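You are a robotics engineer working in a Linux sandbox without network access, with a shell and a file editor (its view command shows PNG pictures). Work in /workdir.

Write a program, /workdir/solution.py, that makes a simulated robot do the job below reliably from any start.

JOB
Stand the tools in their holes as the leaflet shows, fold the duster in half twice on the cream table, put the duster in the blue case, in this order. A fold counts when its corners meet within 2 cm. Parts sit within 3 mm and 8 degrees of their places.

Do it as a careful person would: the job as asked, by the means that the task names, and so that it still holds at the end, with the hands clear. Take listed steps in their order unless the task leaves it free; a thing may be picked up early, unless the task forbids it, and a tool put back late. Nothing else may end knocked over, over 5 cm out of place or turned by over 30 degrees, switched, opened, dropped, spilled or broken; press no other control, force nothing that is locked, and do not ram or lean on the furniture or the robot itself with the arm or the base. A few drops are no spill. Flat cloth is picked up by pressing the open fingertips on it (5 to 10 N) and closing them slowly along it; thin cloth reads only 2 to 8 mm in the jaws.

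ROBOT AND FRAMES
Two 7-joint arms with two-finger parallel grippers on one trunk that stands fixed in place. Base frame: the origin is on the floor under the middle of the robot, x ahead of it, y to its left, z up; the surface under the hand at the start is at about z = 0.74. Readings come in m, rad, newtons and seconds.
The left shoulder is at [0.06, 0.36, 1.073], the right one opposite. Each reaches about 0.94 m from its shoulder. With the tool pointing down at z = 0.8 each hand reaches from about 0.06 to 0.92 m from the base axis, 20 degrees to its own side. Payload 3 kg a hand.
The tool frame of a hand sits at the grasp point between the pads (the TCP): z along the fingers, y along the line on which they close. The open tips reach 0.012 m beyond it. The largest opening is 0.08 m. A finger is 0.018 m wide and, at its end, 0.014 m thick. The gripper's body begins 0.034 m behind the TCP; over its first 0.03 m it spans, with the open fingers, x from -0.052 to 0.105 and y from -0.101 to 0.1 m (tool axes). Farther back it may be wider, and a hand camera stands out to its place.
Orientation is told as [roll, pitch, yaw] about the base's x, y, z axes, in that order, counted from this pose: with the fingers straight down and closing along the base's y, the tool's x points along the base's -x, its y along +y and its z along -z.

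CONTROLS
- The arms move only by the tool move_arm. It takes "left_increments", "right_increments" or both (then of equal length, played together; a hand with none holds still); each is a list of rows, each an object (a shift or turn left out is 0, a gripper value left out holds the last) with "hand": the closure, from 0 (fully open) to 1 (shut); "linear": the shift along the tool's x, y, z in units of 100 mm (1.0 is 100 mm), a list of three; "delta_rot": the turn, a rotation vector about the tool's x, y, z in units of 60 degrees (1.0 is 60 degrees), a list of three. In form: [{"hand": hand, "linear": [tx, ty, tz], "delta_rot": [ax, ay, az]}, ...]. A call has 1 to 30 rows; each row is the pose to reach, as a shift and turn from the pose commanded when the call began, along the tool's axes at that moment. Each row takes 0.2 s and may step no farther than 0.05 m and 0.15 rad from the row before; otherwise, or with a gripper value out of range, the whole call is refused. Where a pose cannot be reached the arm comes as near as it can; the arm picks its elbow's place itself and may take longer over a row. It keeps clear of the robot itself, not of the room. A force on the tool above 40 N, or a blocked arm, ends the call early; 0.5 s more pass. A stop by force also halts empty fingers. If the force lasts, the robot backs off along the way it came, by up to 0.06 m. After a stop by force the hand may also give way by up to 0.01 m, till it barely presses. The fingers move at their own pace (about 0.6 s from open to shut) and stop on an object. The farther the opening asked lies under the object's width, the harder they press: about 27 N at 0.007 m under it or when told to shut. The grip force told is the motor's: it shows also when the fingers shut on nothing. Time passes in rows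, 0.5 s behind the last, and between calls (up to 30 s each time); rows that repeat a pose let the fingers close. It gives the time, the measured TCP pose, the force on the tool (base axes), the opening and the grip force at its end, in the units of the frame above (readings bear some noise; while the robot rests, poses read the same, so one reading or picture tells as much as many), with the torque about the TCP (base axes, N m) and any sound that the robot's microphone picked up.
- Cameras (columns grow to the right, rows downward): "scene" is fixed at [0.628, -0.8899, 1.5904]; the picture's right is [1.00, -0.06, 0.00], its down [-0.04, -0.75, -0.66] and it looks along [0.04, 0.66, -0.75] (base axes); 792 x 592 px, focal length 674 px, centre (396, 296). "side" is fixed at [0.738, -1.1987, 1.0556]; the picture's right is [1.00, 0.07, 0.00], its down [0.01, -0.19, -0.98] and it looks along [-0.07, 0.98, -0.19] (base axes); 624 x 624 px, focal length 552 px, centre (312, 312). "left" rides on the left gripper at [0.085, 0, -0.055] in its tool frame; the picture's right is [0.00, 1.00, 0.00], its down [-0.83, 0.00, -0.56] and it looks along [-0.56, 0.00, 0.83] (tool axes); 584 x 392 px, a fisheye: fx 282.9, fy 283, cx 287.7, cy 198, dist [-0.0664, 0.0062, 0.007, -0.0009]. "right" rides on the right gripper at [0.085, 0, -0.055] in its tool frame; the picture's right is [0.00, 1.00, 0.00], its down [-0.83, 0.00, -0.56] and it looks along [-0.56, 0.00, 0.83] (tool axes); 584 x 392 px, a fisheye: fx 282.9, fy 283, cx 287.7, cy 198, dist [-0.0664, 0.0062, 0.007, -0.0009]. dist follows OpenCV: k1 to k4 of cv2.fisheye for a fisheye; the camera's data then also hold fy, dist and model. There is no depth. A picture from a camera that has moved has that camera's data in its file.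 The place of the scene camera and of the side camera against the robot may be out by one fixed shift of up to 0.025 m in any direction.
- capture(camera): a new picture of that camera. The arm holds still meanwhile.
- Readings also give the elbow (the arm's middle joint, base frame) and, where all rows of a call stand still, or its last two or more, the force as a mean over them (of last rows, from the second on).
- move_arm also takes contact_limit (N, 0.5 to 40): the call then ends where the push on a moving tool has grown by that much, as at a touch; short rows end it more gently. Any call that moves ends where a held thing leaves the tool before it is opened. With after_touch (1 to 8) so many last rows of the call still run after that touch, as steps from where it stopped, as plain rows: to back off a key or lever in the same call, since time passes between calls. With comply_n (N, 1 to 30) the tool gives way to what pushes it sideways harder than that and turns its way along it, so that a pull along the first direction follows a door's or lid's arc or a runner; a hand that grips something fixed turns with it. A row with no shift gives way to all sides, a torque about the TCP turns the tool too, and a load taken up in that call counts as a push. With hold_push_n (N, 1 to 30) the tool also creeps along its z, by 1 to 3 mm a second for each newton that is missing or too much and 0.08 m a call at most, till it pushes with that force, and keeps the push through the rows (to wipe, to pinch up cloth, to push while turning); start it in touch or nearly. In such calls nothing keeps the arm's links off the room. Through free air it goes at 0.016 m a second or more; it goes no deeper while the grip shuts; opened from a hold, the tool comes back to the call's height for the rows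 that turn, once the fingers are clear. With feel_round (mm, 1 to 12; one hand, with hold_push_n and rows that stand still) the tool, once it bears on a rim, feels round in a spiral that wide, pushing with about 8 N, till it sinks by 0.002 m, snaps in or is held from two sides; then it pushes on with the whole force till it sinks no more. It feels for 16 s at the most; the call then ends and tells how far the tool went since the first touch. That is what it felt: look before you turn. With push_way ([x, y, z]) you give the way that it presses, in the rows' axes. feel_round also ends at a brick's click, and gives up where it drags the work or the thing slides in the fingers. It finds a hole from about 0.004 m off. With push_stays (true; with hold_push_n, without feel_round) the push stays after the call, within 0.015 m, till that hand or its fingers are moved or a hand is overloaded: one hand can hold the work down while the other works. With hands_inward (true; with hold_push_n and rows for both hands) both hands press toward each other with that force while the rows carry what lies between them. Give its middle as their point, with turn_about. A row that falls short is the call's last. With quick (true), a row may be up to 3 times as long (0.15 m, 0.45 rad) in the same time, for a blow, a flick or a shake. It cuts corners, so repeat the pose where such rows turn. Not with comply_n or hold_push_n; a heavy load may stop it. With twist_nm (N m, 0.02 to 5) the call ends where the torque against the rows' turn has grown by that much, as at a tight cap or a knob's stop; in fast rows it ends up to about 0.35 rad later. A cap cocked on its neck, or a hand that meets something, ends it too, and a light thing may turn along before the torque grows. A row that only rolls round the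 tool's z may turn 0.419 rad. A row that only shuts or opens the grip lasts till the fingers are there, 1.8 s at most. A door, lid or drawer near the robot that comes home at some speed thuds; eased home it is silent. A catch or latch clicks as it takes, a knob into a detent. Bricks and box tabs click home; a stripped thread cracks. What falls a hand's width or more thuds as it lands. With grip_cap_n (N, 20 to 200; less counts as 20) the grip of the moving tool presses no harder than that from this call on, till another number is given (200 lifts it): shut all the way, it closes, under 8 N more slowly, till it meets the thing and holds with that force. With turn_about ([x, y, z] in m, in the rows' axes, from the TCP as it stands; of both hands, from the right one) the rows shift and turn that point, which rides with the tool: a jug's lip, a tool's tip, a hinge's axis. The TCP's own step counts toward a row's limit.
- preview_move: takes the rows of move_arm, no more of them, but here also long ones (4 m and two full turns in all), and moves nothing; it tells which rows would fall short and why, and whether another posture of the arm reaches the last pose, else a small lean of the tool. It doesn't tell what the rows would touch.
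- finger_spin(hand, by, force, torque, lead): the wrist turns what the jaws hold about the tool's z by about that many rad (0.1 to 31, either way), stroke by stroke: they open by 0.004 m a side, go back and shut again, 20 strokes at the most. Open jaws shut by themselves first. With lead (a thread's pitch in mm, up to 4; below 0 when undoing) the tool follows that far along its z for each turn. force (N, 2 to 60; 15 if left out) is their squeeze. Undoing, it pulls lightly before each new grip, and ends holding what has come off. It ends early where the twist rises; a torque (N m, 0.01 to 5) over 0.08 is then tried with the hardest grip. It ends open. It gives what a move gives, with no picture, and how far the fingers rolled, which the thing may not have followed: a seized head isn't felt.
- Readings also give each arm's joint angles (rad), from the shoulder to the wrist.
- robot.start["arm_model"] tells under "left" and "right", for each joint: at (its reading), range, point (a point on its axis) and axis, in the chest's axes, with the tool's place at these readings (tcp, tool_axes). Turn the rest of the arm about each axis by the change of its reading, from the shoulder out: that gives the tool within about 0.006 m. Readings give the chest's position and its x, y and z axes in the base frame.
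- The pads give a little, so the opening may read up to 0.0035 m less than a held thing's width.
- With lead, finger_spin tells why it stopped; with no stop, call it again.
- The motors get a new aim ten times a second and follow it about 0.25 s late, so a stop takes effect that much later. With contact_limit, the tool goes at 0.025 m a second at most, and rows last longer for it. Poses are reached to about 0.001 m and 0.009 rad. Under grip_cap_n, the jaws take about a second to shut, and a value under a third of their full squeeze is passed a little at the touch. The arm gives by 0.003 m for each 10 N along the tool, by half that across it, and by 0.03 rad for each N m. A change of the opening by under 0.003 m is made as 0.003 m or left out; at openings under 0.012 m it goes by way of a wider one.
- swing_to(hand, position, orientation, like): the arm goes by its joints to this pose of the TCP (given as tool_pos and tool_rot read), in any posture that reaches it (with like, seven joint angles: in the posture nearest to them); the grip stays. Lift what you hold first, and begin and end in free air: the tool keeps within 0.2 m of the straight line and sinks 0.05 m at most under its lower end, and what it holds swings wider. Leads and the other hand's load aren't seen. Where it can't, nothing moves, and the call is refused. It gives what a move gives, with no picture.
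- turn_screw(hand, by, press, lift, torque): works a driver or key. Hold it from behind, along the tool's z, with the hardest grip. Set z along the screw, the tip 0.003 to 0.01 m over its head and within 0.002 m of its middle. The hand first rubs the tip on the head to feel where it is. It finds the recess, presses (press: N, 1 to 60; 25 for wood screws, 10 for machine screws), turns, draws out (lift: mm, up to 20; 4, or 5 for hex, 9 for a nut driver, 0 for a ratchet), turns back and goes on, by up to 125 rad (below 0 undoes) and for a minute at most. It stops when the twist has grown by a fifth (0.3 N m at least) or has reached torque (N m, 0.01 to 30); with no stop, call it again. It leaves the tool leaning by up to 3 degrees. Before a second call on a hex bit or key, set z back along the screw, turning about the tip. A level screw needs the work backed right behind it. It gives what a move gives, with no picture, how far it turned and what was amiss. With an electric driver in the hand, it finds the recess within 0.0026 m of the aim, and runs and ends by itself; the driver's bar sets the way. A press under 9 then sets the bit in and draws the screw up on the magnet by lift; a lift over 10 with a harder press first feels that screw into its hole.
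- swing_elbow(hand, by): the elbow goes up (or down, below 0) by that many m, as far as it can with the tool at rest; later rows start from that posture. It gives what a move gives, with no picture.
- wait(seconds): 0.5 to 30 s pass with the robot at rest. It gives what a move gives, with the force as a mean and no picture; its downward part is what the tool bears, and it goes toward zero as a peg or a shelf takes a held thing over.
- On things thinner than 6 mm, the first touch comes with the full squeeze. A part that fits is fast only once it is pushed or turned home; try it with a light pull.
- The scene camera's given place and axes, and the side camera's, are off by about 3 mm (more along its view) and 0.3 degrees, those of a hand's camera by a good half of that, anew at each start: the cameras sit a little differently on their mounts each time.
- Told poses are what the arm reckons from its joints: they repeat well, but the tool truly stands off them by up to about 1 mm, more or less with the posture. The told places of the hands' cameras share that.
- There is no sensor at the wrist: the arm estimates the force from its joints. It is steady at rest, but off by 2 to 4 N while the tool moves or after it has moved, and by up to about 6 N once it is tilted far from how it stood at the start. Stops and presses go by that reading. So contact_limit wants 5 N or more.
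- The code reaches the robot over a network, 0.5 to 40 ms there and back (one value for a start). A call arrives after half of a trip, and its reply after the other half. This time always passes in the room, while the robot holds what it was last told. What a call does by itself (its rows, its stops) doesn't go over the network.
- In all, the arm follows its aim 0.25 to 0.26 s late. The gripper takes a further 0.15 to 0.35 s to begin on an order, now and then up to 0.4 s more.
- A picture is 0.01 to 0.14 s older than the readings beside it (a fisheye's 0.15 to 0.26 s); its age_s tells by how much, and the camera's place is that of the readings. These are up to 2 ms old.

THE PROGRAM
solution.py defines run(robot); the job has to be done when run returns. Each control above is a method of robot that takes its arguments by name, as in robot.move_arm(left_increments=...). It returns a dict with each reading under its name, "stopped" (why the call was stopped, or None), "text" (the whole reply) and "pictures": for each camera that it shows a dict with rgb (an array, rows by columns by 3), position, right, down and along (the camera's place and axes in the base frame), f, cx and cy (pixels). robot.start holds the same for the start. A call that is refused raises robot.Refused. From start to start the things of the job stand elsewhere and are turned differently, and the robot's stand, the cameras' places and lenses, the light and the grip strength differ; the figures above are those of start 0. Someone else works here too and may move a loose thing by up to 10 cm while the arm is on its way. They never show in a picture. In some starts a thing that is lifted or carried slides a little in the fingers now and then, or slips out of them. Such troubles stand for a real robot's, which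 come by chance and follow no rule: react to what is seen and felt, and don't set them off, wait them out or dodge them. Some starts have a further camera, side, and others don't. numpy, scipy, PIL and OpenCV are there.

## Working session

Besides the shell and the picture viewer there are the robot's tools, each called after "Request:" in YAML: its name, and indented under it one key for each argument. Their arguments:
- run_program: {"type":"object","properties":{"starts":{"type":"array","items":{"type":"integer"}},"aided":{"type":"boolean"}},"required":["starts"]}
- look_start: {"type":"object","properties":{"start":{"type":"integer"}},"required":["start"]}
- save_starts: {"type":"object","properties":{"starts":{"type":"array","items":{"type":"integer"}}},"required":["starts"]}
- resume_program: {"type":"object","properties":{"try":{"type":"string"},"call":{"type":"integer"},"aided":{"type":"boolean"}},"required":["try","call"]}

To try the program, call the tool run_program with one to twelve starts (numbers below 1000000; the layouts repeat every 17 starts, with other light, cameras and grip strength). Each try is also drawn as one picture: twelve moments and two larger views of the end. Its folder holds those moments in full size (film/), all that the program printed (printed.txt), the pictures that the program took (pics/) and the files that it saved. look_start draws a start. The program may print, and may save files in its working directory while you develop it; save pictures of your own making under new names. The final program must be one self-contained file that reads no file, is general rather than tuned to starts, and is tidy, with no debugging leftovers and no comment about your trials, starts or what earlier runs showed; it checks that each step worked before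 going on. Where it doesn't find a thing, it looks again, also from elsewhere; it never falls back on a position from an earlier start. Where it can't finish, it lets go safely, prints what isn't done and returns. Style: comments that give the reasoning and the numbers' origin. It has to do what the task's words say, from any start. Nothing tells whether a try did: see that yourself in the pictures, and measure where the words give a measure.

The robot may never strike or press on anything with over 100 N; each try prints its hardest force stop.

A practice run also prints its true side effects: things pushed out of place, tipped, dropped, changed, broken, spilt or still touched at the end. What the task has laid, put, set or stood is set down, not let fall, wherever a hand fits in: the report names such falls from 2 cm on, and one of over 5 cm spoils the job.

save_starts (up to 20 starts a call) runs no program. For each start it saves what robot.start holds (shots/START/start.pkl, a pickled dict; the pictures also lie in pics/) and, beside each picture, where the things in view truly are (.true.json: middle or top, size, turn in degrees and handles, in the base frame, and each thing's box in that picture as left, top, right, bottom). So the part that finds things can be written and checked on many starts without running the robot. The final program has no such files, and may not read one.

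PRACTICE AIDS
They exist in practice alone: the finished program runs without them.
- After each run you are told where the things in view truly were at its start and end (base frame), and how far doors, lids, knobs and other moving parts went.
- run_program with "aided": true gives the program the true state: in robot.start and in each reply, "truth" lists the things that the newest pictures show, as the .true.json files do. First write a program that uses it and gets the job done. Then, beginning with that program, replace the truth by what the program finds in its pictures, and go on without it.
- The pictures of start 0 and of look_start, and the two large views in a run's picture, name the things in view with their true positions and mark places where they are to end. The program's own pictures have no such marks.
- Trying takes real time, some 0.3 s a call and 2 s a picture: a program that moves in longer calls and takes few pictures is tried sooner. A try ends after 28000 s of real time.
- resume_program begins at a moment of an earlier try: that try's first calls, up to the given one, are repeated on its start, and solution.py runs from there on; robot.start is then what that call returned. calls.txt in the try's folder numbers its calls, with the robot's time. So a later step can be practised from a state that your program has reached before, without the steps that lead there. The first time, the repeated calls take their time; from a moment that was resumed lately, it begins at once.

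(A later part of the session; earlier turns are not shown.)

```bash
cd /workdir; cat src/20_view.py src/25_table.py
```

```text
# ----------------------------------------------------------------------------
# Pictures
# ----------------------------------------------------------------------------

# Colours as measured in hand-camera pictures: ln(red/green) and ln(blue/green)
# against the table's, which cancels cast and shading, and ln(brightness) against
# the table's. Each is (lowest, highest, softness of these bounds).
ANY = (-9, 9, 1)
COLOURS = {
    'table': ((-0.03, 0.04, 0.02), (-0.07, 0.06, 0.03), (-0.7, 9, 0.1)),
    'paper': ((-0.03, 0.0, 0.015), (0.065, 0.11, 0.015), (-0.35, 9, 0.1)),
    'yellow': ((0.06, 0.32, 0.04), (-3, -0.56, 0.07), ANY),
    'brass': ((0.07, 0.27, 0.04), (-0.85, -0.44, 0.06), (-1.1, 9, 0.2)),
    'wood': ((0.19, 0.32, 0.03), (-0.6, -0.33, 0.05), ANY),
    'block': ((0.11, 0.2, 0.02), (-0.36, -0.2, 0.04), (-0.9, 9, 0.2)),
    'steel': ((-0.03, 0.16, 0.04), (-0.3, 0.03, 0.06), (-1.0, 9, 0.2)),
    'dark': ((-0.06, 0.08, 0.04), (-0.08, 0.16, 0.06), (-2.2, -1.1, 0.15)),
    'red': ((0.7, 9, 0.15), (-0.6, 0.5, 0.1), ANY),
    'green': ((-9, -0.55, 0.12), (-1.2, -0.25, 0.1), ANY),
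    'blue': ((-1.2, -0.2, 0.04), (0.33, 9, 0.05), ANY),
    'foam': ((-0.13, 0.02, 0.03), (0.08, 0.26, 0.04), (-9, -0.6, 0.12)),
}


class View:
    """A picture of a hand's camera (a fisheye), with the camera's place."""

    def __init__(self, picture, opening=MAX_OPENING, mount=np.zeros(6), tint=None):
        self.picture = picture
        self.rgb = picture['rgb'].astype(np.float32)
        self.correct(mount)
        self.clear = self._clear_of_hand(opening)
        smooth = cv2.GaussianBlur(self.rgb, (0, 0), 0.7) + 4    # the 4 tames grain in the dark
        self.ln = np.log(smooth)
        ratio, brightness = self.ln[..., [0, 2]] - self.ln[..., [1]], smooth.mean(-1)
        clear = self.clear > 0
        if tint is None:    # in a view from high up most of what is bright is the table
            tint = np.median(ratio[clear & (brightness > 0.7 * np.percentile(brightness[clear], 95))], 0)
        self.tint, ratio = tint, ratio - tint
        # The exposure changes from picture to picture; the table is the yardstick.
        table = clear & (abs(ratio[..., 0]) < 0.04) & (abs(ratio[..., 1]) < 0.08)
        white = np.percentile(brightness[table], 80) if table.sum() > 1500 else 0
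        white = max(white, np.percentile(brightness[clear], 80))
        self.features = ratio[..., 0], ratio[..., 1], np.log(brightness / white)
        self._maps = {}

    def _clear_of_hand(self, opening):
        """1 where neither the fingers, the palm nor the lens's black rim show."""
        rows, columns = self.rgb.shape[:2]
        ray = self.ray(np.dstack(np.meshgrid(np.arange(columns), np.arange(rows)))) @ self.axes
        tilt = np.radians(34)   # the camera looks this far from the tool's z towards the fingers
        inward = ray[..., 1] * np.cos(tilt) + ray[..., 2] * np.sin(tilt)
        ahead = ray[..., 2] * np.cos(tilt) - ray[..., 1] * np.sin(tilt)
        hidden = ray[..., 2] < np.cos(np.radians(60))
        for face in (0.011, 0.0, -0.011):
            length = (HAND_CAMERA[0] - face) / np.maximum(inward, 1e-6)
            out, z = abs(length * ray[..., 0]) - opening / 2, HAND_CAMERA[2] + length * ahead
            hidden |= (z < TIP + 0.003) & (out > -0.004) & (out < 0.02 + 0.7 * (TIP - z))
        return (~hidden & (z > -0.023)).astype(np.float32)

    def colour(self, name):
        """Per pixel, from 0 to 1, how well it fits one of COLOURS."""
        if name not in self._maps:
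            beyond = sum((np.maximum(np.maximum(low - f, f - high), 0) / soft) ** 2
                         for f, (low, high, soft) in zip(self.features, COLOURS[name]))
            self._maps[name] = (np.exp(-beyond / 2) * self.clear).astype(np.float32)
        return self._maps[name]

    def correct(self, mount):
        """Applies the mount's error: a shift (m) and a turn (rad) in the camera's axes."""
        axes = np.array([self.picture[k] for k in ('right', 'down', 'along')], float).T
        self.position = np.asarray(self.picture['position'], float) + axes @ mount[:3]
        self.axes = axes @ Rotation.from_rotvec(mount[3:]).as_matrix()

    def _bend(self, angle):
        k, a2 = self.picture['dist'], angle * angle
        return angle * (1 + a2 * (k[0] + a2 * (k[1] + a2 * (k[2] + a2 * k[3]))))

    def pixel(self, points):
        c = self.picture
        d = (np.asarray(points, float) - self.position) @ self.axes
        r = np.hypot(d[..., 0], d[..., 1]) + 1e-12
        scale = self._bend(np.minimum(np.arctan2(r, d[..., 2]), 1.4)) / r
        return np.stack([c['cx'] + c['f'] * scale * d[..., 0],
                         c['cy'] + c['fy'] * scale * d[..., 1]], -1)

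    def ray(self, pixels):
        c = self.picture
        xy = (np.asarray(pixels, float) - [c['cx'], c['cy']]) / [c['f'], c['fy']]
        r = np.linalg.norm(xy, axis=-1, keepdims=True) + 1e-12
        table = np.linspace(0, 1.4, 200)
        angle = np.interp(r, self._bend(table), table)
        return np.concatenate([xy / r * np.sin(angle), np.cos(angle)], -1) @ self.axes.T

    def on_plane(self, pixels, z):
        ray = self.ray(pixels)
        return self.position + ray * ((z - self.position[2]) / ray[..., 2])[..., None]

    def sample(self, image, pixels):
        """Bilinear values of an image of the picture's size, 0 outside it."""
        flat = np.asarray(pixels, np.float32).reshape(-1, 2)
        rows = np.resize(flat, (-(-len(flat) // 1024), 1024, 2))    # remap limits a side's length
        values = cv2.remap(image, rows, None, cv2.INTER_LINEAR)
        return values.reshape(-1, *image.shape[2:])[:len(flat)].reshape(
            np.shape(pixels)[:-1] + image.shape[2:])

    def read(self, image, points):
        return self.sample(image, self.pixel(points))


# ----------------------------------------------------------------------------
# The table
# ----------------------------------------------------------------------------

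class Table:
    """A frame at the table's corner nearest the robot, where both arms reach:
    u runs along the front edge (on the right arm's side), v along the near end."""

    def __init__(self, corner, yaw):
        self.corner, self.yaw = level(corner), yaw
        self.U, self.V = heading(yaw), heading(yaw + 90)

    def point(self, u, v, z=TABLE_Z):
        u, v = np.asarray(u, float)[..., None], np.asarray(v, float)[..., None]
        return self.corner + u * self.U + v * self.V + z * UP

    def uv(self, p):
        return (np.asarray(p, float)[..., :2] - self.corner[:2]) @ np.array([self.U[:2], self.V[:2]]).T

    def grid(self, u_range, v_range, step, z=TABLE_Z):
        return self.point(*np.meshgrid(np.arange(*u_range, step), np.arange(*v_range, step), indexing='ij'), z)


def largest_patch(mask):
    labels, count = ndimage.label(mask)
    return labels == 1 + np.argmax(np.bincount(labels.ravel())[1:]) if count else np.zeros_like(mask, bool)


def find_table(view):
    """The two edges that meet nearest the robot, roughly; None if they do not show."""
    places = Table([0, 0], 0).grid((0, 1.2), (-0.9, 0.6), 0.005)
    # The floor has much the same hue, but at most 0.7 of the brightness.
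    top = (view.read(view.colour('table'), places) > 0.8) & (view.read(view.features[2], places) > -0.3)
    top = ndimage.binary_opening(top)
    if top.sum() < 3000:
        return None
    bins, best = np.arange(-1.5, 1.5, 0.004), (0.0, None)
    for yaw in np.arange(-89.0, 0.0):
        # With the true yaw, the count of the top's points jumps at each of the edges.
        counts = [np.histogram(c, bins)[0].astype(float) for c in Table([0, 0], yaw).uv(places[top]).T]
        rises = [ndimage.gaussian_filter1d(c, 1.5, order=1) * (np.cumsum(c) < 0.08 * c.sum()) for c in counts]
        score = rises[0].max() * rises[1].max()
        if score > best[0]:
            best = score, Table(Table([0, 0], yaw).point(*(bins[r.argmax()] + 0.002 for r in rises)), yaw)
    return best[1]


def fit_table(views, table):
    """The same edges to a millimetre, where the top's colour ends; None if they do not show."""
    across, along = np.arange(-0.02, 0.02, 0.0005), np.arange(0.03, 0.5, 0.005)
    edges = [], []
    for view in views:
        shade = view.features[2] + 3 * np.minimum(view.features[0], 0)  # the floor is darker and greener
        for k, edge in enumerate(edges):
            places = table.point(*np.meshgrid(across, along)[::1 - 2 * k])
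            rise = ndimage.gaussian_filter1d(view.read(shade, places), 2, axis=1, order=1)
            peak = rise.argmax(1)
            inner = places[np.arange(len(peak)), np.minimum(peak + 10, len(across) - 1)]
            good = (view.read(view.colour('table'), inner) > 0.5) & (view.read(view.clear, places).min(1) > 0.9)
            edge.extend(places[np.arange(len(peak)), peak][good & (rise.max(1) > 0.015)])
    if min(len(edge) for edge in edges) < 12:
        return None

    def misfit(x):
        return np.concatenate([Table(x, x[2]).uv(edge)[:, k] for k, edge in enumerate(edges)]) * 1000

    x = optimize.least_squares(misfit, [*table.corner[:2], table.yaw], loss='cauchy', x_scale=[0.001, 0.001, 0.3]).x
    return Table(x, x[2]) if np.median(abs(misfit(x))) < 2 else None


class Leaflet:
    """A board 0.42 m wide that slants back by 27 degrees to a height of 0.265 m.
    x runs along its foot from the end near the robot, y back from that foot."""
    SLANT = np.radians(27)

    def __init__(self, corner, yaw):
        self.frame = Table(corner, yaw)

    def distance(self, points):
        x, y = np.moveaxis(self.frame.uv(points), -1, 0)
        z = points[..., 2] - TABLE_Z
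        return np.max([-x, x - 0.42, z * np.sin(self.SLANT) - y * np.cos(self.SLANT), z - 0.265], axis=0)


def find_leaflet(views, table):
    """By its white margin along the foot and up the near end; None if it does not show."""
    along, up = np.arange(0.02, 0.3, 0.03), np.arange(0.02, 0.2, 0.02)
    corners = table.grid((0.1, 0.5), (0.25, 0.55), 0.004, 0.0).reshape(-1, 1, 3)
    best = (0.6, None)
    for yaw in table.yaw + np.arange(-16, 17, 2):
        frame, score = Table([0, 0], yaw), 0
        for inward in (0.005, -0.005):
            x, height = np.r_[along, inward + 0 * up], np.r_[inward + 0 * along, up]
            points = corners + frame.point(x, height * np.tan(Leaflet.SLANT)) + height[:, None] * UP
            pixels = [view.pixel(points) for view in views]
            paper = sum(view.sample(view.colour('paper'), px) for view, px in zip(views, pixels))
            seen = sum(view.sample(view.clear, px) for view, px in zip(views, pixels))
            score = score + np.sign(inward) * (paper / np.maximum(seen, 1)).mean(1)
        if score.max() > best[0]:
            best = score.max(), Leaflet(corners[score.argmax(), 0], yaw)
    log('leaflet', best[0], best[1] and (table.uv(best[1].frame.corner), best[1].frame.yaw))  #DEV
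    return best[1]
```

```bash
cd /workdir; cat src/30_things.py; cat dev/lib.py dev/state.py dev/m8.py dev/m21.py; cat rs.py sm.sh lg.sh
```

```text
# ----------------------------------------------------------------------------
# The case and the tools
# ----------------------------------------------------------------------------

# The case, measured in pictures: x runs along its foam strip from the widest
# hole to the narrowest, y from the plain end wall towards the strip.
CASE_HALF = (0.096, 0.120)
RIM_Z, FLOOR_Z = TABLE_Z + 0.026, TABLE_Z + 0.004
STRIP_FROM = 0.069
INSIDE_Y = -0.023                               # middle of the free floor
HOLE_Y, HOLE_FLOOR_Z = 0.093, TABLE_Z + 0.006
HOLE_X = np.array([-0.0757, -0.0386, -0.0054, 0.0247, 0.0518, 0.0778])
HOLE_RADIUS = np.array([0.0124, 0.0104, 0.0082, 0.0068, 0.0054, 0.0038])


class Case:
    def __init__(self, x, y, yaw):
        self.centre, self.yaw = np.array([x, y, 0.0]), yaw

    def point(self, x, y, z=RIM_Z):
        x, y = np.asarray(x, float)[..., None], np.asarray(y, float)[..., None]
        return self.centre + x * heading(self.yaw) + y * heading(self.yaw + 90) + z * UP

    def holes(self):
        return self.point(HOLE_X, HOLE_Y)

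    def seat(self, tool):
        """The foot of the tool when it stands in its hole."""
        return self.point(HOLE_X[tool.hole], HOLE_Y, HOLE_FLOOR_Z)

    def standing(self):
        return [(tool, self.seat(tool)) for tool in TOOLS]


def find_case(view, places, yaws):
    """The case among the places (a grid, rows by columns by 3) and yaws, and its score
    from 0 to 1: blue rim and floor, a dark strip, and nothing of these round it."""
    x, y = (m.ravel() for m in np.meshgrid(np.arange(-0.108, 0.109, 0.008), np.arange(-0.132, 0.133, 0.008)))
    outside = (abs(x) > CASE_HALF[0]) | (abs(y) > CASE_HALF[1])
    strip = ~outside & (y > STRIP_FROM)
    floor = ~outside & ~strip
    blue, foam, duster = (view.read(view.colour(c), at(places[0, 0], RIM_Z) + places - places[0, 0])
                          for c in ('blue', 'foam', 'yellow'))
    steps = np.array([places[1, 0] - places[0, 0], places[0, 1] - places[0, 0]])[:, :2]
    half = int(0.175 / np.linalg.norm(steps[0])) + 1
    best = (-9.0, None)
    for yaw in yaws:
        cells = np.round(Case(0, 0, yaw).point(x, y)[:, :2] @ np.linalg.inv(steps)).astype(int) + half
        score = 0
        for image, part, weight in ((blue + 0.7 * duster, floor, 0.5), (foam, strip, 0.5), (blue + foam, outside, -0.5)):
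            kernel = np.zeros((2 * half + 1,) * 2, np.float32)
            np.add.at(kernel, tuple(cells[part].T), weight / part.sum())
            score = score + cv2.filter2D(image, -1, kernel, borderType=cv2.BORDER_CONSTANT)
        k = np.unravel_index(score.argmax(), score.shape)
        if score[k] > best[0]:
            best = float(score[k]), Case(*places[k][:2], yaw)
    return best[::-1]


def fit_case(view, case):
    """The case's place to a millimetre, by its outer edge in a view from over its middle."""
    along = np.linspace(-0.85, 0.85, 30)
    sides = [(along * CASE_HALF[0], s * CASE_HALF[1] + 0 * along, 0, s) for s in (-1, 1)]
    sides += [(s * CASE_HALF[0] + 0 * along, along * CASE_HALF[1], s, 0) for s in (-1, 1)]
    part = np.maximum(view.colour('blue'), view.colour('foam'))
    blueness = cv2.GaussianBlur(np.clip(view.features[1] - view.features[0], 0, 0.5), (0, 0), 0.7)

    def contrast(x, image, width):
        c = Case(*x)
        return np.array([np.mean(view.read(image, c.point(px - width * nx, py - width * ny))
                                 - view.read(image, c.point(px + width * nx, py + width * ny)))
                         for px, py, nx, ny in sides])

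    x = np.array([*case.centre[:2], case.yaw])
    for image, widths in ((part, (0.003, 0.008, 0.016)), (blueness, (0.001, 0.002))):
        start = x + np.vstack([np.zeros(3), np.diag([widths[1], widths[1], 300 * widths[1]])])
        x = optimize.minimize(lambda x: -sum(contrast(x, image, w).sum() for w in widths), x, method='Nelder-Mead',
                              options={'initial_simplex': start, 'xatol': 0.0002, 'fatol': 0.001}).x
    return Case(*x), float(np.sort(contrast(x, part, 0.004))[1:].mean())


def ring(count):
    a = np.arange(count) * 2 * np.pi / count
    return np.stack([np.cos(a), np.sin(a), 0 * a], -1)


def square_grid(half, step):
    steps = np.arange(-round(half / step), round(half / step) + 1) * step
    return np.stack(np.meshgrid(steps, steps, [0.0]), -1).reshape(-1, 3)


def find_holes(view, case, which, reach=0.008):
    """Middles of the empty holes that show within reach of their places on case.
    They are searched for as a row, so that none is taken for its neighbour."""
    shade = cv2.GaussianBlur(np.log(view.rgb.mean(-1) + 6), (0, 0), 0.6)
    outward, shifts = ring(32), square_grid(reach, 0.0007)

    def darkness(middles, radius):
        rim = middles[..., None, :]
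        step = (view.read(shade, rim + outward * (radius + 0.001))
                - view.read(shade, rim + outward * (radius - 0.001)))
        return np.clip(step, -0.25, 0.25).mean(-1)      # a hole is 0.3 to 1 darker in ln

    middle, best = case.holes()[which].mean(0), (-1.0, None)
    for twist in (0, -1.5, 1.5, -3, 3):
        holes = middle + (case.holes() - middle) @ turn(UP, twist).T
        score = sum(darkness(holes[k] + shifts, HOLE_RADIUS[k]) for k in which)
        if score.max() > best[0]:
            best = score.max(), holes + shifts[score.argmax()]
    found = {}
    for k in which:
        near = best[1][k] + square_grid(0.0015, 0.0003)
        score = darkness(near, HOLE_RADIUS[k])
        if score.max() < 0.17:
            continue
        # The steepest rise along each spoke lies on the rim; a circle is fitted to these.
        spoke = HOLE_RADIUS[k] + np.arange(-0.002, 0.002, 0.0001)
        guess = near[score > score.max() - 0.01].mean(0)
        profile = view.read(shade, guess + outward[:, None] * spoke[:, None])
        rim = spoke[ndimage.gaussian_filter1d(profile, 3, axis=1, order=1).argmax(1)]
        fit = optimize.least_squares(lambda c: (outward[:, :2] @ c[:2] + c[2] - rim) * 1000,
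                                     [0, 0, HOLE_RADIUS[k]], loss='cauchy', f_scale=0.2).x
        found[k] = guess + level(fit)
    return found


def calibrate(sightings, case):
    """The hand camera's mounting error and the case's place, from the holes as
    seen with the hand turned different ways: sightings are (view, holes found)."""
    seen = [(view, list(holes), view.pixel(list(holes.values()))) for view, holes in sightings]

    def misfit(x):
        holes, out = Case(*x[6:]).holes(), [x[:3] / 0.002, x[3:6] / 0.003]  # spreads from the task
        for view, which, pixels in seen:
            view.correct(x[:6])
            out.append((view.pixel(holes[which]) - pixels).ravel() / 0.4)
        return np.concatenate(out)

    x = optimize.least_squares(misfit, [0] * 6 + [*case.centre[:2], case.yaw],
                               x_scale=[0.001] * 8 + [0.3], loss='soft_l1').x
    log('mount', np.round(x[:3] * 1000, 1), np.round(np.degrees(x[3:6]), 2), 'rms %.2f' % np.std(misfit(x)[6:] * .4), [len(s[1]) for s in seen])  #DEV
    return x[:6], Case(*x[6:])


class Tool:
    """A turned part. bands: (colour, height, radius, height, radius) in mm from the foot.
    grips: heights of the TCP over the foot (mm) at which the pads lie on straight sides."""

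    def __init__(self, name, hole, grips, bands):
        self.name, self.hole, self.grips = name, hole, np.array(grips) / 1000
        self.height = bands[-1][3] / 1000
        self.z = np.arange(0.00025, self.height, 0.0005)
        band = np.searchsorted([b[3] / 1000 for b in bands], self.z)
        self.r = np.array([np.interp(z * 1000, bands[k][1::2], bands[k][2::2]) / 1000
                           for z, k in zip(self.z, band)])
        self.colour = np.array([bands[k][0] for k in band])
        self.opening = 2 * self.r.max() + 0.012     # 6 mm of play a side while the fingers pass it

    def width_at(self, rise):
        """What the pads meet: they reach from 12 mm below the TCP to 5 mm above it."""
        return 2 * self.r[(self.z > rise - TIP) & (self.z < rise + 0.005)].max(initial=0.0)


# In the leaflet's order, which fills the holes from the widest to the narrowest.
# The shapes are measured in close pictures.
TOOLS = [
    Tool('oiler', 0, (45, 48), [('yellow', 0, 11.5, 44, 11.5), ('yellow', 44, 11.5, 49.5, 5.5),
                                ('red', 49.5, 5.5, 57, 5.5), ('red', 57, 5.5, 76, 1)]),
    Tool('drill chuck', 1, (27, 31, 35, 40, 45), [('dark', 0, 9.4, 23, 9.4), ('steel', 23, 9.6, 41.5, 9.6),
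                                                  ('dark', 41.5, 9.3, 52, 3)]),
    Tool('brass arbor', 2, (27, 31, 35, 40, 45), [('brass', 0, 7.5, 41, 7.5), ('brass', 41, 3.5, 54, 3.5)]),
    Tool('chip brush', 3, (51, 56, 61), [('wood', 0, 6, 52, 6), ('steel', 52, 6.2, 64, 6.2),
                                         ('dark', 64, 5.7, 82, 7.2)]),
    Tool('marking crayon', 4, (40, 45, 50, 56), [('green', 0, 4.7, 60, 4.7), ('green', 60, 4.7, 70, 1.5)]),
    Tool('tommy bar', 5, (35, 39, 58), [('steel', 0, 3.2, 49, 3.2), ('red', 49, 5.5, 55, 7),
                                        ('red', 55, 7, 61, 7), ('red', 61, 7, 64, 4.5)]),
]
BLOCK_Z, BLOCK_FLOOR_Z = TABLE_Z + 0.018, TABLE_Z + 0.006   # the wooden block: top, floor of its holes


def cross_section(view, points, axes):
    """At points on a tool's axis: the unit vectors towards the camera and sideways, both
    square to the axis, and the tangent of the angle between the axis and the line of sight."""
    sight = view.position - points
    along = (sight * axes).sum(-1, keepdims=True)
    toward = sight - along * axes
    distance = np.linalg.norm(toward, axis=-1, keepdims=True) + 1e-9
    return toward / distance, np.cross(toward / distance, axes), (distance / (abs(along) + 1e-9))[..., 0]


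def likeness(views, tool, feet, axes=UP, every=0.004, margin=0.004, lowest=0.024):
    """For each of the feet (n by 3), from 0 to 1, how well the views show the tool there:
    its bands' colours down its middle, and others beside it. The lowest part is left
    out, since it may stand in a hole."""
    picks = np.searchsorted(tool.z, np.arange(tool.height - 0.002, lowest, -every))[::-1]
    z, r, colours = tool.z[picks], tool.r[picks], tool.colour[picks]
    # A band shows only in a view so slanting that nothing above it overhangs it.
    overhang = np.array([np.max((tool.r[k:] - tool.r[k]) / (tool.z[k:] - tool.z[k] + 1e-4)) for k in picks])
    # Steel mirrors what is round it and wood looks like the block, so they count for little.
    weight = np.where(np.isin(colours, ('steel', 'wood')), 0.15, 1.0)
    total, seen = np.zeros(len(feet)), np.zeros(len(feet))
    for view in views:
        toward, aside, slant = cross_section(view, feet + tool.height / 2 * axes, axes)
        for k in range(len(picks)):
            middle, fits = feet + z[k] * axes, view.colour(colours[k])
            front = view.pixel(middle + 0.8 * r[k] * toward)
            beside = [view.read(fits, middle + s * (tool.r.max() + margin) * aside) for s in (-1, 1)]
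            w = weight[k] * view.sample(view.clear, front) * (slant > overhang[k])
            total += w * view.sample(fits, front) * (1 - 0.5 * sum(beside) * weight[k])
            seen += w
    # A place that hardly shows in the views is not to score well on a few pixels.
    return total / np.maximum(seen, 0.6 * len(views) * weight.sum())


def outline_fit(views, tool, feet, axes=UP, lowest=0.014):
    """For each of the feet, how sharply the colour changes across the tool's two sides."""
    picks = np.arange(np.searchsorted(tool.z, lowest), len(tool.z), 3)
    middles = feet[:, None] + tool.z[picks, None] * np.reshape(axes, (-1, 1, 3))
    total = np.zeros(len(feet))
    for view in views:
        aside = cross_section(view, feet + tool.height / 2 * axes, axes)[1][:, None]
        for side in (-aside, aside):
            inner, outer = (view.pixel(middles + (tool.r[picks, None] + d) * side) for d in (-0.0008, 0.0008))
            change = np.linalg.norm(view.sample(view.ln, inner) - view.sample(view.ln, outer), axis=-1)
            total += (np.minimum(change, 0.8) * view.sample(view.clear, outer)).mean(1)
    return total / (2 * len(views))


def shows_seated(view, tool, case):
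    """Whether the tool shows at its hole and the hole does not. The chuck
    is as dark as the foam, so for that one the covered hole has to do."""
    alike = likeness([view], tool, case.seat(tool) + square_grid(0.002, 0.001), UP, 0.002, 0.002).max()
    return (alike > 0.3 or set(tool.colour) <= {'dark', 'steel'}) and not find_holes(view, case, [tool.hole], 0.003)


def pin_down(views, tool, near):
    """The foot of the tool that stands near that place, from close views of two sides."""
    def best(feet):
        return feet[(outline_fit(views, tool, feet) + 0.5 * likeness(views, tool, feet, UP, 0.002, 0.002)).argmax()]

    foot = best(at(near, TABLE_Z + 0.003) + square_grid(0.015, 0.001))
    around = at(foot, BLOCK_Z) + (tool.r[0] + 0.005) * ring(24)
    in_block = sum(view.read(view.colour('block') - view.colour('table'), around).sum() for view in views) > 0
    return best(at(foot, BLOCK_FLOOR_Z if in_block else TABLE_Z) + square_grid(0.003, 0.00025))


def find_tools(views, tools, places, ruled_out):
    """{tool: foot} for those of the tools that stand on one of the places (n by 3), but not
    at a (tool, place) of ruled_out. The surest is placed first and keeps the others off."""
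    feet = places * [1, 1, 0] + (TABLE_Z + 0.003) * UP
    scores = {tool: likeness(views, tool, feet) for tool in tools}
    for tool, place in ruled_out:
        if tool in scores:
            scores[tool][np.linalg.norm((feet - place)[:, :2], axis=1) < 0.012] *= 0.7
    found = {}
    while scores:
        tool = max(scores, key=lambda t: scores[t].max())
        score = scores.pop(tool)
        log('  coarse', tool.name, feet[score.argmax()], '%.2f' % score.max(), 'next %.2f' % score[np.linalg.norm(feet - feet[score.argmax()], axis=1) > .02].max())  #DEV
        if score.max() < 0.4:
            break
        found[tool] = feet[score.argmax()]
        for other in scores.values():
            other[np.linalg.norm(feet - found[tool], axis=1) < 0.018] = 0
    return found


def fallen_fit(views, tool, feet, axes, every):
    """For tools in any attitude: their likeness, and how sharply the colour changes at their
    sides, at their ends and between their bands. Attitudes that pierce the table score 0."""
    marks = np.r_[0, np.flatnonzero(tool.colour[1:] != tool.colour[:-1]), len(tool.z) - 1]
    sharp = outline_fit(views, tool, feet, axes, 0.0)
    for view, k in itertools.product(views, marks):
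        front = feet + tool.z[k] * axes + 0.7 * tool.r[k] * cross_section(view, feet, axes)[0]
        change = view.read(view.ln, front + 0.002 * axes) - view.read(view.ln, front - 0.002 * axes)
        sharp += np.minimum(np.linalg.norm(change, axis=1), 0.8) / (2 * len(views) * len(marks))
    lowest = (feet[:, 2:] + tool.z[::8] * axes[:, 2:] - tool.r[::8] * np.sqrt(1 - axes[:, 2:] ** 2)).min(1)
    alike = likeness(views, tool, feet, axes, every, every, 0.002)
    return alike, (sharp + 0.6 * alike) * (lowest > TABLE_Z - 0.003)


def find_fallen(views, tool, near, reach):
    """The tool as it lies or leans within reach of that place: (likeness, foot, axis towards its top).
    Its most telling band is looked for first, and all attitudes are tried about the likeliest places."""
    colour = next(c for c in ('red', 'green', 'brass', 'dark') if c in tool.colour)
    band = np.percentile(tool.z[tool.colour == colour], 35)
    places = np.vstack([at(near, TABLE_Z + z) + square_grid(reach, 0.003) for z in np.arange(0.006, 0.04, 0.006)])
    # The foam and the duster have such colours too, but over a wider patch.
    spot = sum(view.read(view.colour(colour) - 0.7 * cv2.blur(view.colour(colour), (41, 41)), places) for view in views)
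    places = places[np.argsort(-spot)[:300]]
    axes = np.array([np.sin(tilt) * heading(yaw) + np.cos(tilt) * UP
                     for tilt in np.radians((55, 72, 90, 108, 125)) for yaw in range(0, 360, 15)])
    places, axes = np.repeat(places, len(axes), 0), np.tile(axes, (len(places), 1))
    shake = np.random.default_rng(0).normal
    for size in (0.004, 0.003, 0.002, 0.0015, 0.001, 0.0007, 0.0005):
        best = np.argsort(-fallen_fit(views, tool, places - band * axes, axes, 0.004)[1])[:int(1e4 * size)]
        jitter = shake(0, size, (2, len(best), 100, 3)) * (np.arange(100) > 0)[:, None]
        places, axes = (places[best, None] + jitter[0]).reshape(-1, 3), (axes[best, None] + 30 * jitter[1]).reshape(-1, 3)
        axes /= np.linalg.norm(axes, axis=1, keepdims=True)
    alike, score = fallen_fit(views, tool, places - band * axes, axes, 0.003)
    k = score.argmax()
    log('fallen', tool.name, places[k] + (tool.height / 2 - band) * axes[k], 'az %.0f tilt %.0f alike %.2f score %.2f' % (azimuth(axes[k]), np.degrees(np.arccos(axes[k, 2])), alike[k], score[k]), TRUTH.get(tool.name))  #DEV
    return alike[k], places[k] - band * axes[k], axes[k]
def corners(D):
    C=np.array(TRUTH['duster']['own_corners']);return np.c_[D.table.uv(C),C[:,2]-TABLE_Z]
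def result(D,tag,o=None,more=''):
    box=''
    if o is not None: m,s,a=o.box();box='box %s %s %.0f fill %.2f'%(np.round(m*1000),np.round(s*1000),a,o.area/s.prod())
    if 'duster' not in TRUTH: return log('RESULT',tag,'p%d'%dev_note.n,'t %.0f'%D.right.time,box,more)
    C=corners(D)*1000;d=np.linalg.norm(C[:,None]-C,axis=2);k=np.lexsort((C[:,2],C[:,0]>C[:,0].mean())) if d.max()>150 else np.argsort(C[:,2])
    dd=np.sort(d[np.triu_indices(4,1)]).round();xy=np.linalg.norm(C[:,None,:2]-C[:,:2],axis=2).max()
    log('RESULT',tag,'p%d'%dev_note.n,'t %.0f'%D.right.time,np.round(C[k]).astype(int).tolist(),box,more,'pairs %s'%dd[:2] if d.max()>150 else 'max %.0f xy %.0f'%(dd[-1],xy))

STATE=None
def mark(b,tag,home=None):
    c=lambda x:x and [float(x.centre[0]),float(x.centre[1]),float(x.yaw)]
    t=lambda x:[float(x.corner[0]),float(x.corner[1]),float(x.yaw)]
    b.right.wait(0.5)
    log('STATE',tag,repr(dict(time=float(b.right.time),table=t(b.table),leaflet=b.leaflet and t(b.leaflet.frame),case=c(b.case),home=c(home),mount=b.mount['right'].round(5).tolist(),
        tint={k:None if v is None else [float(x) for x in v] for k,v in b.tint.items()})))
def start(robot):
    b=Bench(robot)
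    if STATE:
        S=min(STATE,key=lambda s:abs(s['time']-robot.start['time']));b.table=Table(S['table'][:2],S['table'][2]);b.leaflet=S['leaflet'] and Leaflet(S['leaflet'][:2],S['leaflet'][2]);b.case=Case(*S['case'])
        b.mount['right']=np.array(S['mount']);b.tint={k:None if v is None else np.array(v,np.float32) for k,v in S['tint'].items()}
        D=DusterStep(b)
        if S['home']: D.home=Case(*S['home'])
        return b,D,S['tag']
    v=b.survey();b.find_case(v);b.calibrate();ToolStep(b).run();D=DusterStep(b);mark(b,'tools',D.home);return b,D,'tools'
def run(robot):
    b,D,tag=start(robot);V['until']=1500
    try:
        if tag=='tools': D.make_room();mark(b,'room',D.home)
        D.run();log('DONE');D.right.rise()
    except Setback as e: log('GAVE UP',e)
def run(robot):
    V.update(VAR);b,D,tag=start(robot);log('VAR',VAR);D.fold_once=lambda:None
    try: D.fold_and_store(None,0.01)
    except Setback as e: log('SETBACK',e)
"""rs.py MAIN TAG TRY[:time]...: builds solution.py to resume with the last STATE TAG of each TRY before that time"""
import sys,re,os
main,tag=sys.argv[1:3];states=[]
for a in sys.argv[3:]:
    tr,*t=a.split(':');S=[eval(l.split(' ',2)[2]) for l in open(f'runs/{tr}/log.txt') if l.startswith(f'STATE {tag} ')]
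    S=[s for s in S if not t or s['time']<float(t[0])+1][-1];S['tag']=tag;S['time']=float(t[0]) if t else S['time'];states.append(S)
    print(tr,[l[:30].strip() for l in open(f'runs/{tr}/calls.txt') if any(abs(float(x)-S['time'])<0.06 for x in re.findall(r'\d+\.\d+',l[:40]))])
os.system(f'./build.sh "dev/lib.py {main}"');s=open('solution.py').read().replace('STATE=None','STATE='+repr(states));open('solution.py','w').write(s)
#!/bin/bash
# sm.sh RUN START...: one line per round
r=$1; shift; for s in "$@"; do echo "== $s"; ./lg.sh $r $s 330 | grep -E 'ROUND|SETBACK|RESULT|^edge|look area|scoop2' | grep -v -E 'RESULT (far|near|close)' | sed -E 's/RESULT (\w+) (p[0-9]+) t [0-9]+ \[\[.*\]\] /\1 \2 /; s/box \[[^]]*\] //; s/\[\[.*//; s/\[[0-9]+ (p[0-9]+)\] look area/\1/; s/\[[0-9]+ p[0-9]+\] scoop2 \S+/roll/; s/edge \[.*\] /e /; s/SETBACK the/!/; s/ROUND/@/; s/(hand|arm) does not hold the duster/lost/; s/\. / /g; s/\.\]/]/g' | tr '\n' ' ' | tr '@' '\n' | sed 's/  */ /g' | uniq -f2 | head -${N:-30}; echo; done
#!/bin/bash
# lg.sh RUN START [width]: the log after the tools
awk '/^STATE tools/{f=1;next} f||!h' h=$(grep -c '^STATE tools' runs/$1_start$2/log.txt) runs/$1_start$2/log.txt | grep -v -E '^STATE|^case fit' | sed -E 's/ +/ /g; s/stopped in row [0-9]+ \([a-z]+ hand\): //; s/; the commanded.*//; s/time: [0-9.]+$//; /^(left|right)_/d' | cut -c1-${3:-200}
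```

```bash
cd /workdir; sed -n 1,330p src/70_duster.py
```

```text
# ----------------------------------------------------------------------------
# Steps 2 and 3: the duster. Places are (u, v) in the table's frame, and so are yaws.
# ----------------------------------------------------------------------------

SIDE = 0.293                    # the duster's edge, measured in pictures of it lying flat
CLOTH_Z = TABLE_Z + 0.002       # the top of one layer
BITE = 0.012                    # a corner is pinched this far from its edges
OVERHANG = 0.018                # so much of the folded duster stands out stiffly over the table's end
SCOOP_GAP = 0.003               # between the table's end and a fingertip that rises beside it
CELL = 0.002
V = {}  #DEV
CASE_ASIDE = (0.455, 0.15)      # where the case waits, between the folding place and the shirt


def across(direction):
    return np.array([-direction[1], direction[0]])


def lean_apart(spacing):
    """The wrists need 0.26 m between them, and stand 0.3 m behind the TCPs."""
    return float(np.degrees(max(0.26 - spacing, 0) / 0.6)) * 1.8


class Outline:
    """The duster as one picture shows it, laid on a grid of the table."""

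    def __init__(self, view, table, z=CLOTH_Z, up_to_v=WALL_V):
        places = table.grid((-0.1, 0.72), (-0.1, up_to_v), CELL, z)
        self.view, self.places, self.cells = view, places, table.uv(places)
        yellow = ndimage.binary_opening(view.read(view.colour('yellow'), places) > 0.5, iterations=2)
        # Seen at a slant, its sheen pales it to the hue of wood; there is none of that in the folding place.
        u, v = np.moveaxis(self.cells, -1, 0)
        blueness, wooden = view.read(view.features[1], places), view.read(view.features[0], places) > 0.32
        mask = ndimage.binary_propagation(largest_patch(yellow), mask=(
            (blueness < -0.33) & (view.read(view.clear, places) > 0.5) & (u > 0) & (u < 0.33) & (v > 0) & (v < 0.27)))
        self.mask = ndimage.binary_fill_holes(ndimage.binary_dilation(mask, iterations=3, mask=(blueness < -0.4) & ~wooden))
        self.points = self.cells[self.mask]
        self.area = len(self.points) * CELL ** 2
        if self.area < 0.004:       # the oiler shows as less than half of this, the tightest heap as more
            raise Setback('the duster is not in the picture')
        border = max(cv2.findContours(self.mask.astype(np.uint8), cv2.RETR_LIST, cv2.CHAIN_APPROX_NONE)[0], key=len)
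        self.border = border[:, 0, 1], border[:, 0, 0]
        self.rim = self.cells[self.border]

    def tip(self, direction):
        reach = self.points @ unit(direction)
        return self.points[reach > reach.max() - CELL].mean(0)

    def inward(self, tip):
        """The line that halves the cloth's angle at a tip."""
        near = self.points[np.linalg.norm(self.points - tip, axis=1) < 0.035]
        return unit(near.mean(0) - tip)

    def depth(self):
        """For each point of the duster, its distance from the rim."""
        return ndimage.distance_transform_edt(self.mask)[self.mask] * CELL

    def bluntness(self):
        """For each point of the rim, the cloth's share of its surroundings: 0.25 at a square corner."""
        disc = cv2.getStructuringElement(cv2.MORPH_ELLIPSE, (31, 31)).astype(np.float32)
        return cv2.filter2D(self.mask.astype(np.float32), -1, disc / disc.sum())[self.border]

    def corner(self, tip):
        """Where the hems meet at that tip; None unless it lies flat and square."""
        distance = np.linalg.norm(self.rim - tip, axis=1)
        near = self.rim[(distance > 0.012) & (distance < 0.06)]
        side = (near - tip) @ across(self.inward(tip)) > 0
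        if min(side.sum(), (~side).sum()) < 12:
            return None
        hems = near[side], near[~side]
        normals = np.array([np.linalg.svd(hem - hem.mean(0))[2][1] for hem in hems])
        if abs(normals[0] @ normals[1]) > 0.35:     # 20 degrees off square
            return None
        meet = np.linalg.solve(normals, [n @ hem.mean(0) for n, hem in zip(normals, hems)])
        # Blur rounds a flat corner off by up to 6 mm. The rim's cells lie half a cell inside.
        return meet - 0.7 * CELL * self.inward(tip) if span(meet, tip) < 0.011 else None

    def edges(self, sideways=False):
        """Pairs of rim points to lift the duster by, the best first. After a draw the front tip is a
        true corner, and the straight rim that runs from it a hem. The rim at the back, where the
        hands were, would only give the same lay again."""
        blunt = self.bluntness()
        sharpest = np.flatnonzero((blunt == ndimage.minimum_filter1d(blunt, 15, mode='wrap')) & (blunt < 0.38))
        picks = np.union1d(sharpest, np.arange(0, len(self.rim), 7))
        front = self.rim[:, 1].min()
        bonus = np.isin(picks, sharpest) * np.interp(self.rim[picks, 1] - front, (0.02, 0.12), (0.07, 0.02))
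        pairs = []
        for i, j in itertools.permutations(range(len(picks)), 2):
            a, b = self.rim[picks[i]], self.rim[picks[j]]
            # Nearer than 0.185 m the wrists would meet, or 0.22 m with one hand behind
            # the other; aslant the other way the arms would cross.
            slant = azimuth(b - a)
            if np.interp(slant, (-80, -50), (0.22, 0.185)) < span(a, b) < SIDE + 0.02 and -100 < slant < 45:
                beside = (self.rim - a) @ across(unit(b - a))
                side = 1 if beside.max() < -beside.min() else -1
                outward = side * across(unit(b - a))
                worth = (0.5 * span(a, b) + bonus[i] + bonus[j] - 2 * min((side * beside).max(), 0.04)
                         - 0.15 * max(outward[1], 0) - 0.03 * outward[1] - 0.001 * max(slant - 15, 0)
                         + 0.3 * sideways * (abs(outward[0]) > 0.9))
                pairs.append((worth, a, b, outward))
        return [pair[1:] for pair in sorted(pairs, key=lambda pair: -pair[0])]

    def rim_at(self, place, outward):
        """The duster's outermost point in the lane that a finger sweeps through the place."""
        offsets = self.points - place
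        lane = offsets[(abs(offsets @ across(outward)) < 0.005) & (abs(offsets @ outward) < 0.06)]
        return place + outward * (lane @ outward).max() if len(lane) else place

    def front_corner(self, way):
        """Of the duster lying square with the table: its front corner towards +u (way 1) or -u (-1)."""
        near = self.points[np.linalg.norm(self.points - self.tip((way, -1)), axis=1) < 0.04]
        return np.array([way * np.percentile(way * near[:, 0], 97), np.percentile(near[:, 1], 3)]) + (way * CELL / 2, -CELL / 2)

    def front_hem(self):
        """Its two front corners, if a whole hem lies flat between them; else None."""
        near, far = (self.corner(self.tip((way, -1))) for way in (-1, 1))
        return (near, far) if near is not None and far is not None and abs(span(near, far) - SIDE) < 0.014 else None

    def measures(self, along_u, along_v):
        """Whether it is a rectangle of that size. Two layers that are 0.02 m out of
        step are 0.01 m wider than they should be, and their thickness adds 0.005 m."""
        sides = self.box()[1]
        over = sides - (along_u, along_v)
        return bool(self.area > 0.88 * sides.prod() and over.min() > -0.008 and over.max() < 0.02)

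    def box(self):
        """Middle, sides (along u, along v) and yaw of the smallest rectangle round the duster."""
        middle, sides, angle = cv2.minAreaRect(self.rim.astype(np.float32))
        return np.array(middle), np.array(sides if abs(wrap(angle, 0, 180)) < 45 else sides[::-1]) + CELL, wrap(angle, 0, 90)


def layer_corners(view, frame, way, z):
    """In a close view of a folded corner near the frame's origin, pointing the way (+-1, +-1): the
    top layer's corner and the outermost reach of all layers, in that frame. A hem shows as a sharp
    line, and the top layer's corner is the innermost place from which two such lines set out."""
    inward = np.meshgrid(*[np.arange(-0.015, 0.066, 0.0005)] * 2, indexing='ij')
    places = frame.point(-way[0] * inward[0], -way[1] * inward[1], z)
    shade = view.read(np.log(view.rgb.sum(-1) + 12), places)
    cloth = view.read(view.features[1], places) < -0.35
    near = cloth & (inward[0] < 0.035) & (inward[1] < 0.035)
    if near.sum() < 400:
        raise Setback('the folded corner is not in the picture')
    fits = []
    for axis, flip in ((0, lambda image: image), (1, np.transpose)):
        rise = abs(ndimage.gaussian_filter(flip(shade), 1.3, order=(1, 0)))
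        sharp = ndimage.maximum_filter1d(rise - ndimage.median_filter(rise, size=(21, 1)), 3, axis=0)
        rim = ndimage.maximum_filter1d(flip(cloth) & ~np.roll(flip(cloth), 1, 0), 5, axis=0)
        # A flat hem rises by 0.02 or more a cell; the weave and the grain stay under three medians.
        line = np.maximum(np.clip(sharp / max(0.016, 5 * np.median(rise[flip(cloth)])), 0, 1), rim).astype(np.float32)
        best = 0
        for slope in np.tan(np.radians(np.arange(-30, 31, 5))):
            halves = np.zeros((2, 101, 101), np.float32)
            for half, along in zip(halves, (np.arange(3, 23), np.arange(23, 43))):
                half[np.round(50 + slope * along).astype(int), 50 + along] = 1 / len(along)
            best = np.maximum(best, np.minimum(*(cv2.filter2D(line, -1, half) for half in halves)))
        fits.append(flip(best))
    both = np.minimum(*fits) * ndimage.binary_dilation(cloth, iterations=3) * (np.maximum(*inward) < 0.04)
    good = both >= min(0.75, 0.9 * both.max())
    # Along a hem the fit fades slowly, so of each patch of good fits only the best place counts.
    patches, count = ndimage.label(good)
    peaks = ndimage.maximum_position(sum(fits) - 5 * sum(inward), patches, range(1, count + 1))
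    top = max(peaks, key=lambda peak: sum(peak))
    return (-np.array(way) * [inward[0][top], inward[1][top]],
            -np.array(way) * [np.percentile(side[near], 0.5) for side in inward])


class DusterStep:
    def __init__(self, bench):
        self.bench, self.table = bench, bench.table
        self.left, self.right = bench.left, bench.right
        self.home = Case(*bench.case.centre[:2], bench.case.yaw)
        self.tried = []     # places where the hand came up empty
        self.last_area = 0  # of the duster before the last round of spreading

    # -- looking and taking hold

    def axes(self, yaw, lean=0.0, roll=0.0):
        return pose(self.table.yaw + yaw, lean, roll)

    def yaw_of(self, arm):
        return wrap(split(arm.R)[1] - self.table.yaw)

    def look(self, u, v, z=1.08, height=CLOTH_Z):
        view = self.bench.look(self.table.point(u, v - 0.04, z), self.table.yaw + 90)
        if z > 1.05:
            self.right.unwind()
        outline = Outline(view, self.table, height)
        self.dev('look area %.2f' % (outline.area / SIDE ** 2))  #DEV
        return outline

    def find(self, u, v):
        """Looks where the duster should be, then all over the table, and again from over its middle."""
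        for place in ((u, v), (0.15, 0.2), (0.45, 0.2), (0.15, 0.45)):
            try:
                outline = self.look(*place, 1.12)
            except Setback:
                continue
            middle = outline.points.mean(0)
            return outline if span(middle, place) < 0.12 else self.look(*np.clip(middle, 0.05, (0.55, 0.4)), 1.12)
        raise Setback('the duster was not found')

    def dev(self, *a):  #DEV
        T = TRUTH.get('duster'); C = T and np.c_[self.table.uv(T['own_corners']), np.array(T['own_corners'])[:, 2] - TABLE_Z]  #DEV
        log('[%.0f p%d]' % (self.right.time, dev_note.n), *a, T and np.round(C * 1000).astype(int).tolist(), 'w %.4f %.4f' % (self.left.width, self.right.width), 'elb %.2f %.2f' % (self.left.elbow[2], self.right.elbow[2]))  #DEV

    def off_walls(self, places):
        """By how much places are too near the case for the open fingers (0.045 m), or the table's edges."""
        case = self.bench.case
        xy = abs(Table(case.centre, case.yaw).uv(self.table.point(*places.T))) - CASE_HALF
        return np.maximum(0.05 - abs(xy.max(1)), 0) + np.maximum(0.03 - places.min(1), 0)

    def bare(self, places):
        """Whether fingertips may be set down there: on the table, and clear of the block and the case."""
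        u, v = np.transpose(places)
        return (u > 0.003) & (v > 0.003) & (v < 0.285) & (u < self.table.uv(self.bench.case.centre)[0] - CASE_HALF[0] - 0.015)

    def untried(self, places):
        return np.all([np.linalg.norm(places - place, axis=1) > 0.025 for place in self.tried + [(9, 9)]], axis=0)

    def plan_touch(self, arm, place, yaws, opening, lean=0):
        """The hand's pose with its open fingertips on the table at the place, for the best of the
        yaws; it leans more than asked only to reach. None if there is no room or reach."""
        bench, best = self.bench, (-np.inf, None)
        for (rank, yaw), more in itertools.product(enumerate(yaws), (0, 10, -10, 20, -20, 30)):
            R = self.axes(yaw, lean + more)
            p = self.table.point(*place) - TIP * R[:, 2]
            if arm.yaw_free(split(R)[1], p) and arm.reaches(p, R) and arm.reaches(p + 0.05 * UP, R):
                room = min(hand_clearance(p, R, opening, bench.case.standing()), bench.room(p, R), 0.015)
                worth = 1e4 * room - 5 * rank - abs(more)
                if room > 0.003 and worth > best[0] and abs(lean + more) <= 30:
                    best = worth, (p, R)
        return best[1]

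    def hover(self, arm, touch, opening):
        if touch is None:
            raise Setback(f'the {arm.side} hand cannot get at the duster')
        p, R = touch
        self.bench.travel(arm, at(p, TABLE_Z + 0.06), R, opening)
        arm.raise_elbow()
        arm.go(to(at(p, TABLE_Z + 0.04), R, rows=2))    # the fingertips are still over the rim's height

    def holds(self, arm):
        return 0.0008 < arm.width < 0.016       # a pinch of one layer reads 0.002, a handful up to 0.012

    def check_held(self, *arms):
        for arm in arms:
            if not self.holds(arm):
                raise Setback(f'the {arm.side} hand does not hold the duster')

    def grab(self, outline):
        """A handful from the middle of a heap. At the back the fingers close along
        the wooden block's length, so that they cannot take that as well."""
        arm, places = self.right, outline.points
        place = places[(outline.depth() - 2 * self.off_walls(places) + self.untried(places)).argmax()]
        self.tried.append(place)
        yaws = (90, 75, 105, 270) if place[1] > 0.26 else (90, 60, 120, 30, 150, 0, 180)
        self.hover(arm, self.plan_touch(arm, place, yaws, 0.064), 0.064)
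        arm.attempt(to(at(arm.p, TABLE_Z + 0.018), rows=5), contact_limit=6)
        arm.attempt(to(opening=0.0), to(), to())
        self.dev('grab', place, arm.p[2])  #DEV
        self.check_held(arm)

    def pinch(self, arm, outline, touch, inward, opening, firm=0.0013):
        """Sets the open fingertips down and closes them slowly. On cloth they press with 7 N, as the
        task says. Astride a corner they slide on the bare table, where they judder from 4 N on.
        If the cloth was only pushed along, they try again a little farther in."""
        self.hover(arm, touch, opening)
        p, R = touch
        for _ in range(3):
            for limit in (6, 9):    # the force reading may jump by 6 N as the arm sets off
                arm.attempt(to(at(p, TABLE_Z + 0.005), R, rows=12), contact_limit=limit)
                if arm.p[2] < TABLE_Z + 0.03:
                    break
            z0 = arm.p[2]  #DEV
            fingertips = [self.table.uv(p + way * (opening / 2 + 0.006) * R[:, 1]) for way in (-1, 1)]
            on_cloth = any(np.linalg.norm(outline.points - tip, axis=1).min() < 0.005 for tip in fingertips)
            for force in (7 if on_cloth else 2, 2, 1):
                closing = [to(opening=w) for w in np.arange(arm.width - 0.004, 0.011, -0.004)]
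                if arm.attempt(to(), *closing, to(opening=0.0, rows=3),
                               hold_push_n=force, push_way=(arm.R.T @ -UP).tolist()):
                    break
            self.dev('pinch', arm.side, self.table.uv(p + TIP * R[:, 2]), 'yaw %.0f' % self.yaw_of(arm), 'touch %.4f' % z0, on_cloth, force)  #DEV
            if arm.width > firm:
                break
            p = p + 0.005 * heading(self.table.yaw + azimuth(inward)) * (firm < 0.0015)
            opening = min(opening + 0.008 * (firm > 0.0015), MAX_OPENING)
            arm.attempt(to(arm.p + 0.003 * UP, opening=0.015, rows=3))
            arm.go(to(arm.p + 0.022 * UP, rows=2), to(at(p, arm.p[2] + 0.022), R, opening, rows=3))
        # Left pressing, it would trip the other arm's force stop.
        arm.attempt(to(arm.p + 0.003 * UP)) or arm.attempt(to(arm.p + 0.003 * UP))
        self.check_held(arm)

    def let_go(self, *arms):
        together({arm: [to(opening=max(0.04, arm.width), rows=4), to(arm.p + 0.03 * UP, rows=2),
                        to(at(arm.p, max(arm.p[2] + 0.04, TRAVEL_Z - 0.03)), opening=MAX_OPENING)] for arm in arms})

    def move(self, arm, *stations, step=0.045):
        """One hand through stations (u, v, z, yaw), leaning as its reach asks for."""
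        goals = [to(self.table.point(u, v, z), self.axes(yaw)) for u, v, z, yaw in stations]
        arm.go(*(to(p, arm.leant(p, R)) for p, R, _ in arm.plan(goals, step)), step=step + 0.001)

    def step_aside(self, arm):
        """Out of the other arm's way and its pictures."""
        u, v, z, yaw = (0.5, -0.03, 1.0, 110) if arm is self.right else (-0.17, 0.42, 1.1, -30)
        p = self.table.point(u, v, z)
        self.bench.travel(arm, p, arm.leant(p, self.axes(yaw)))
        arm.unwind()

    def carry(self, spacing, *stations, step=0.045, must_arrive=True):
        """Both hands, spacing apart along u and cameras outside, through stations (u of their middle,
        v, z, roll). Before the table only the left one rolls: its palm would meet the right shoulder."""
        goals, lean = {self.left: [], self.right: []}, max(lean_apart(spacing), 5)
        for u, v, z, roll in stations:
            goals[self.left].append(to(self.table.point(u - spacing / 2, v, z), self.axes(0, lean + 5, roll)))
            goals[self.right].append(to(self.table.point(u + spacing / 2, v, z), self.axes(180, lean - 5, -max(roll, 0))))
        arrived = together(goals, step)
        log('Q', stations[-1], self.left.joints.round(1), self.right.joints.round(1), 'w %.4f %.4f' % (self.left.width, self.right.width))  #DEV
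        self.check_held(self.left, self.right)
        if must_arrive and not arrived:
            raise Setback('the hands did not get where they should')

    # -- making room

    def make_room(self):
        """The heap goes to the back, and the case to where the heap lay, with its strip at the back."""
        arm = self.right
        for _ in range(6):
            outline = self.find(0.36, 0.2)
```

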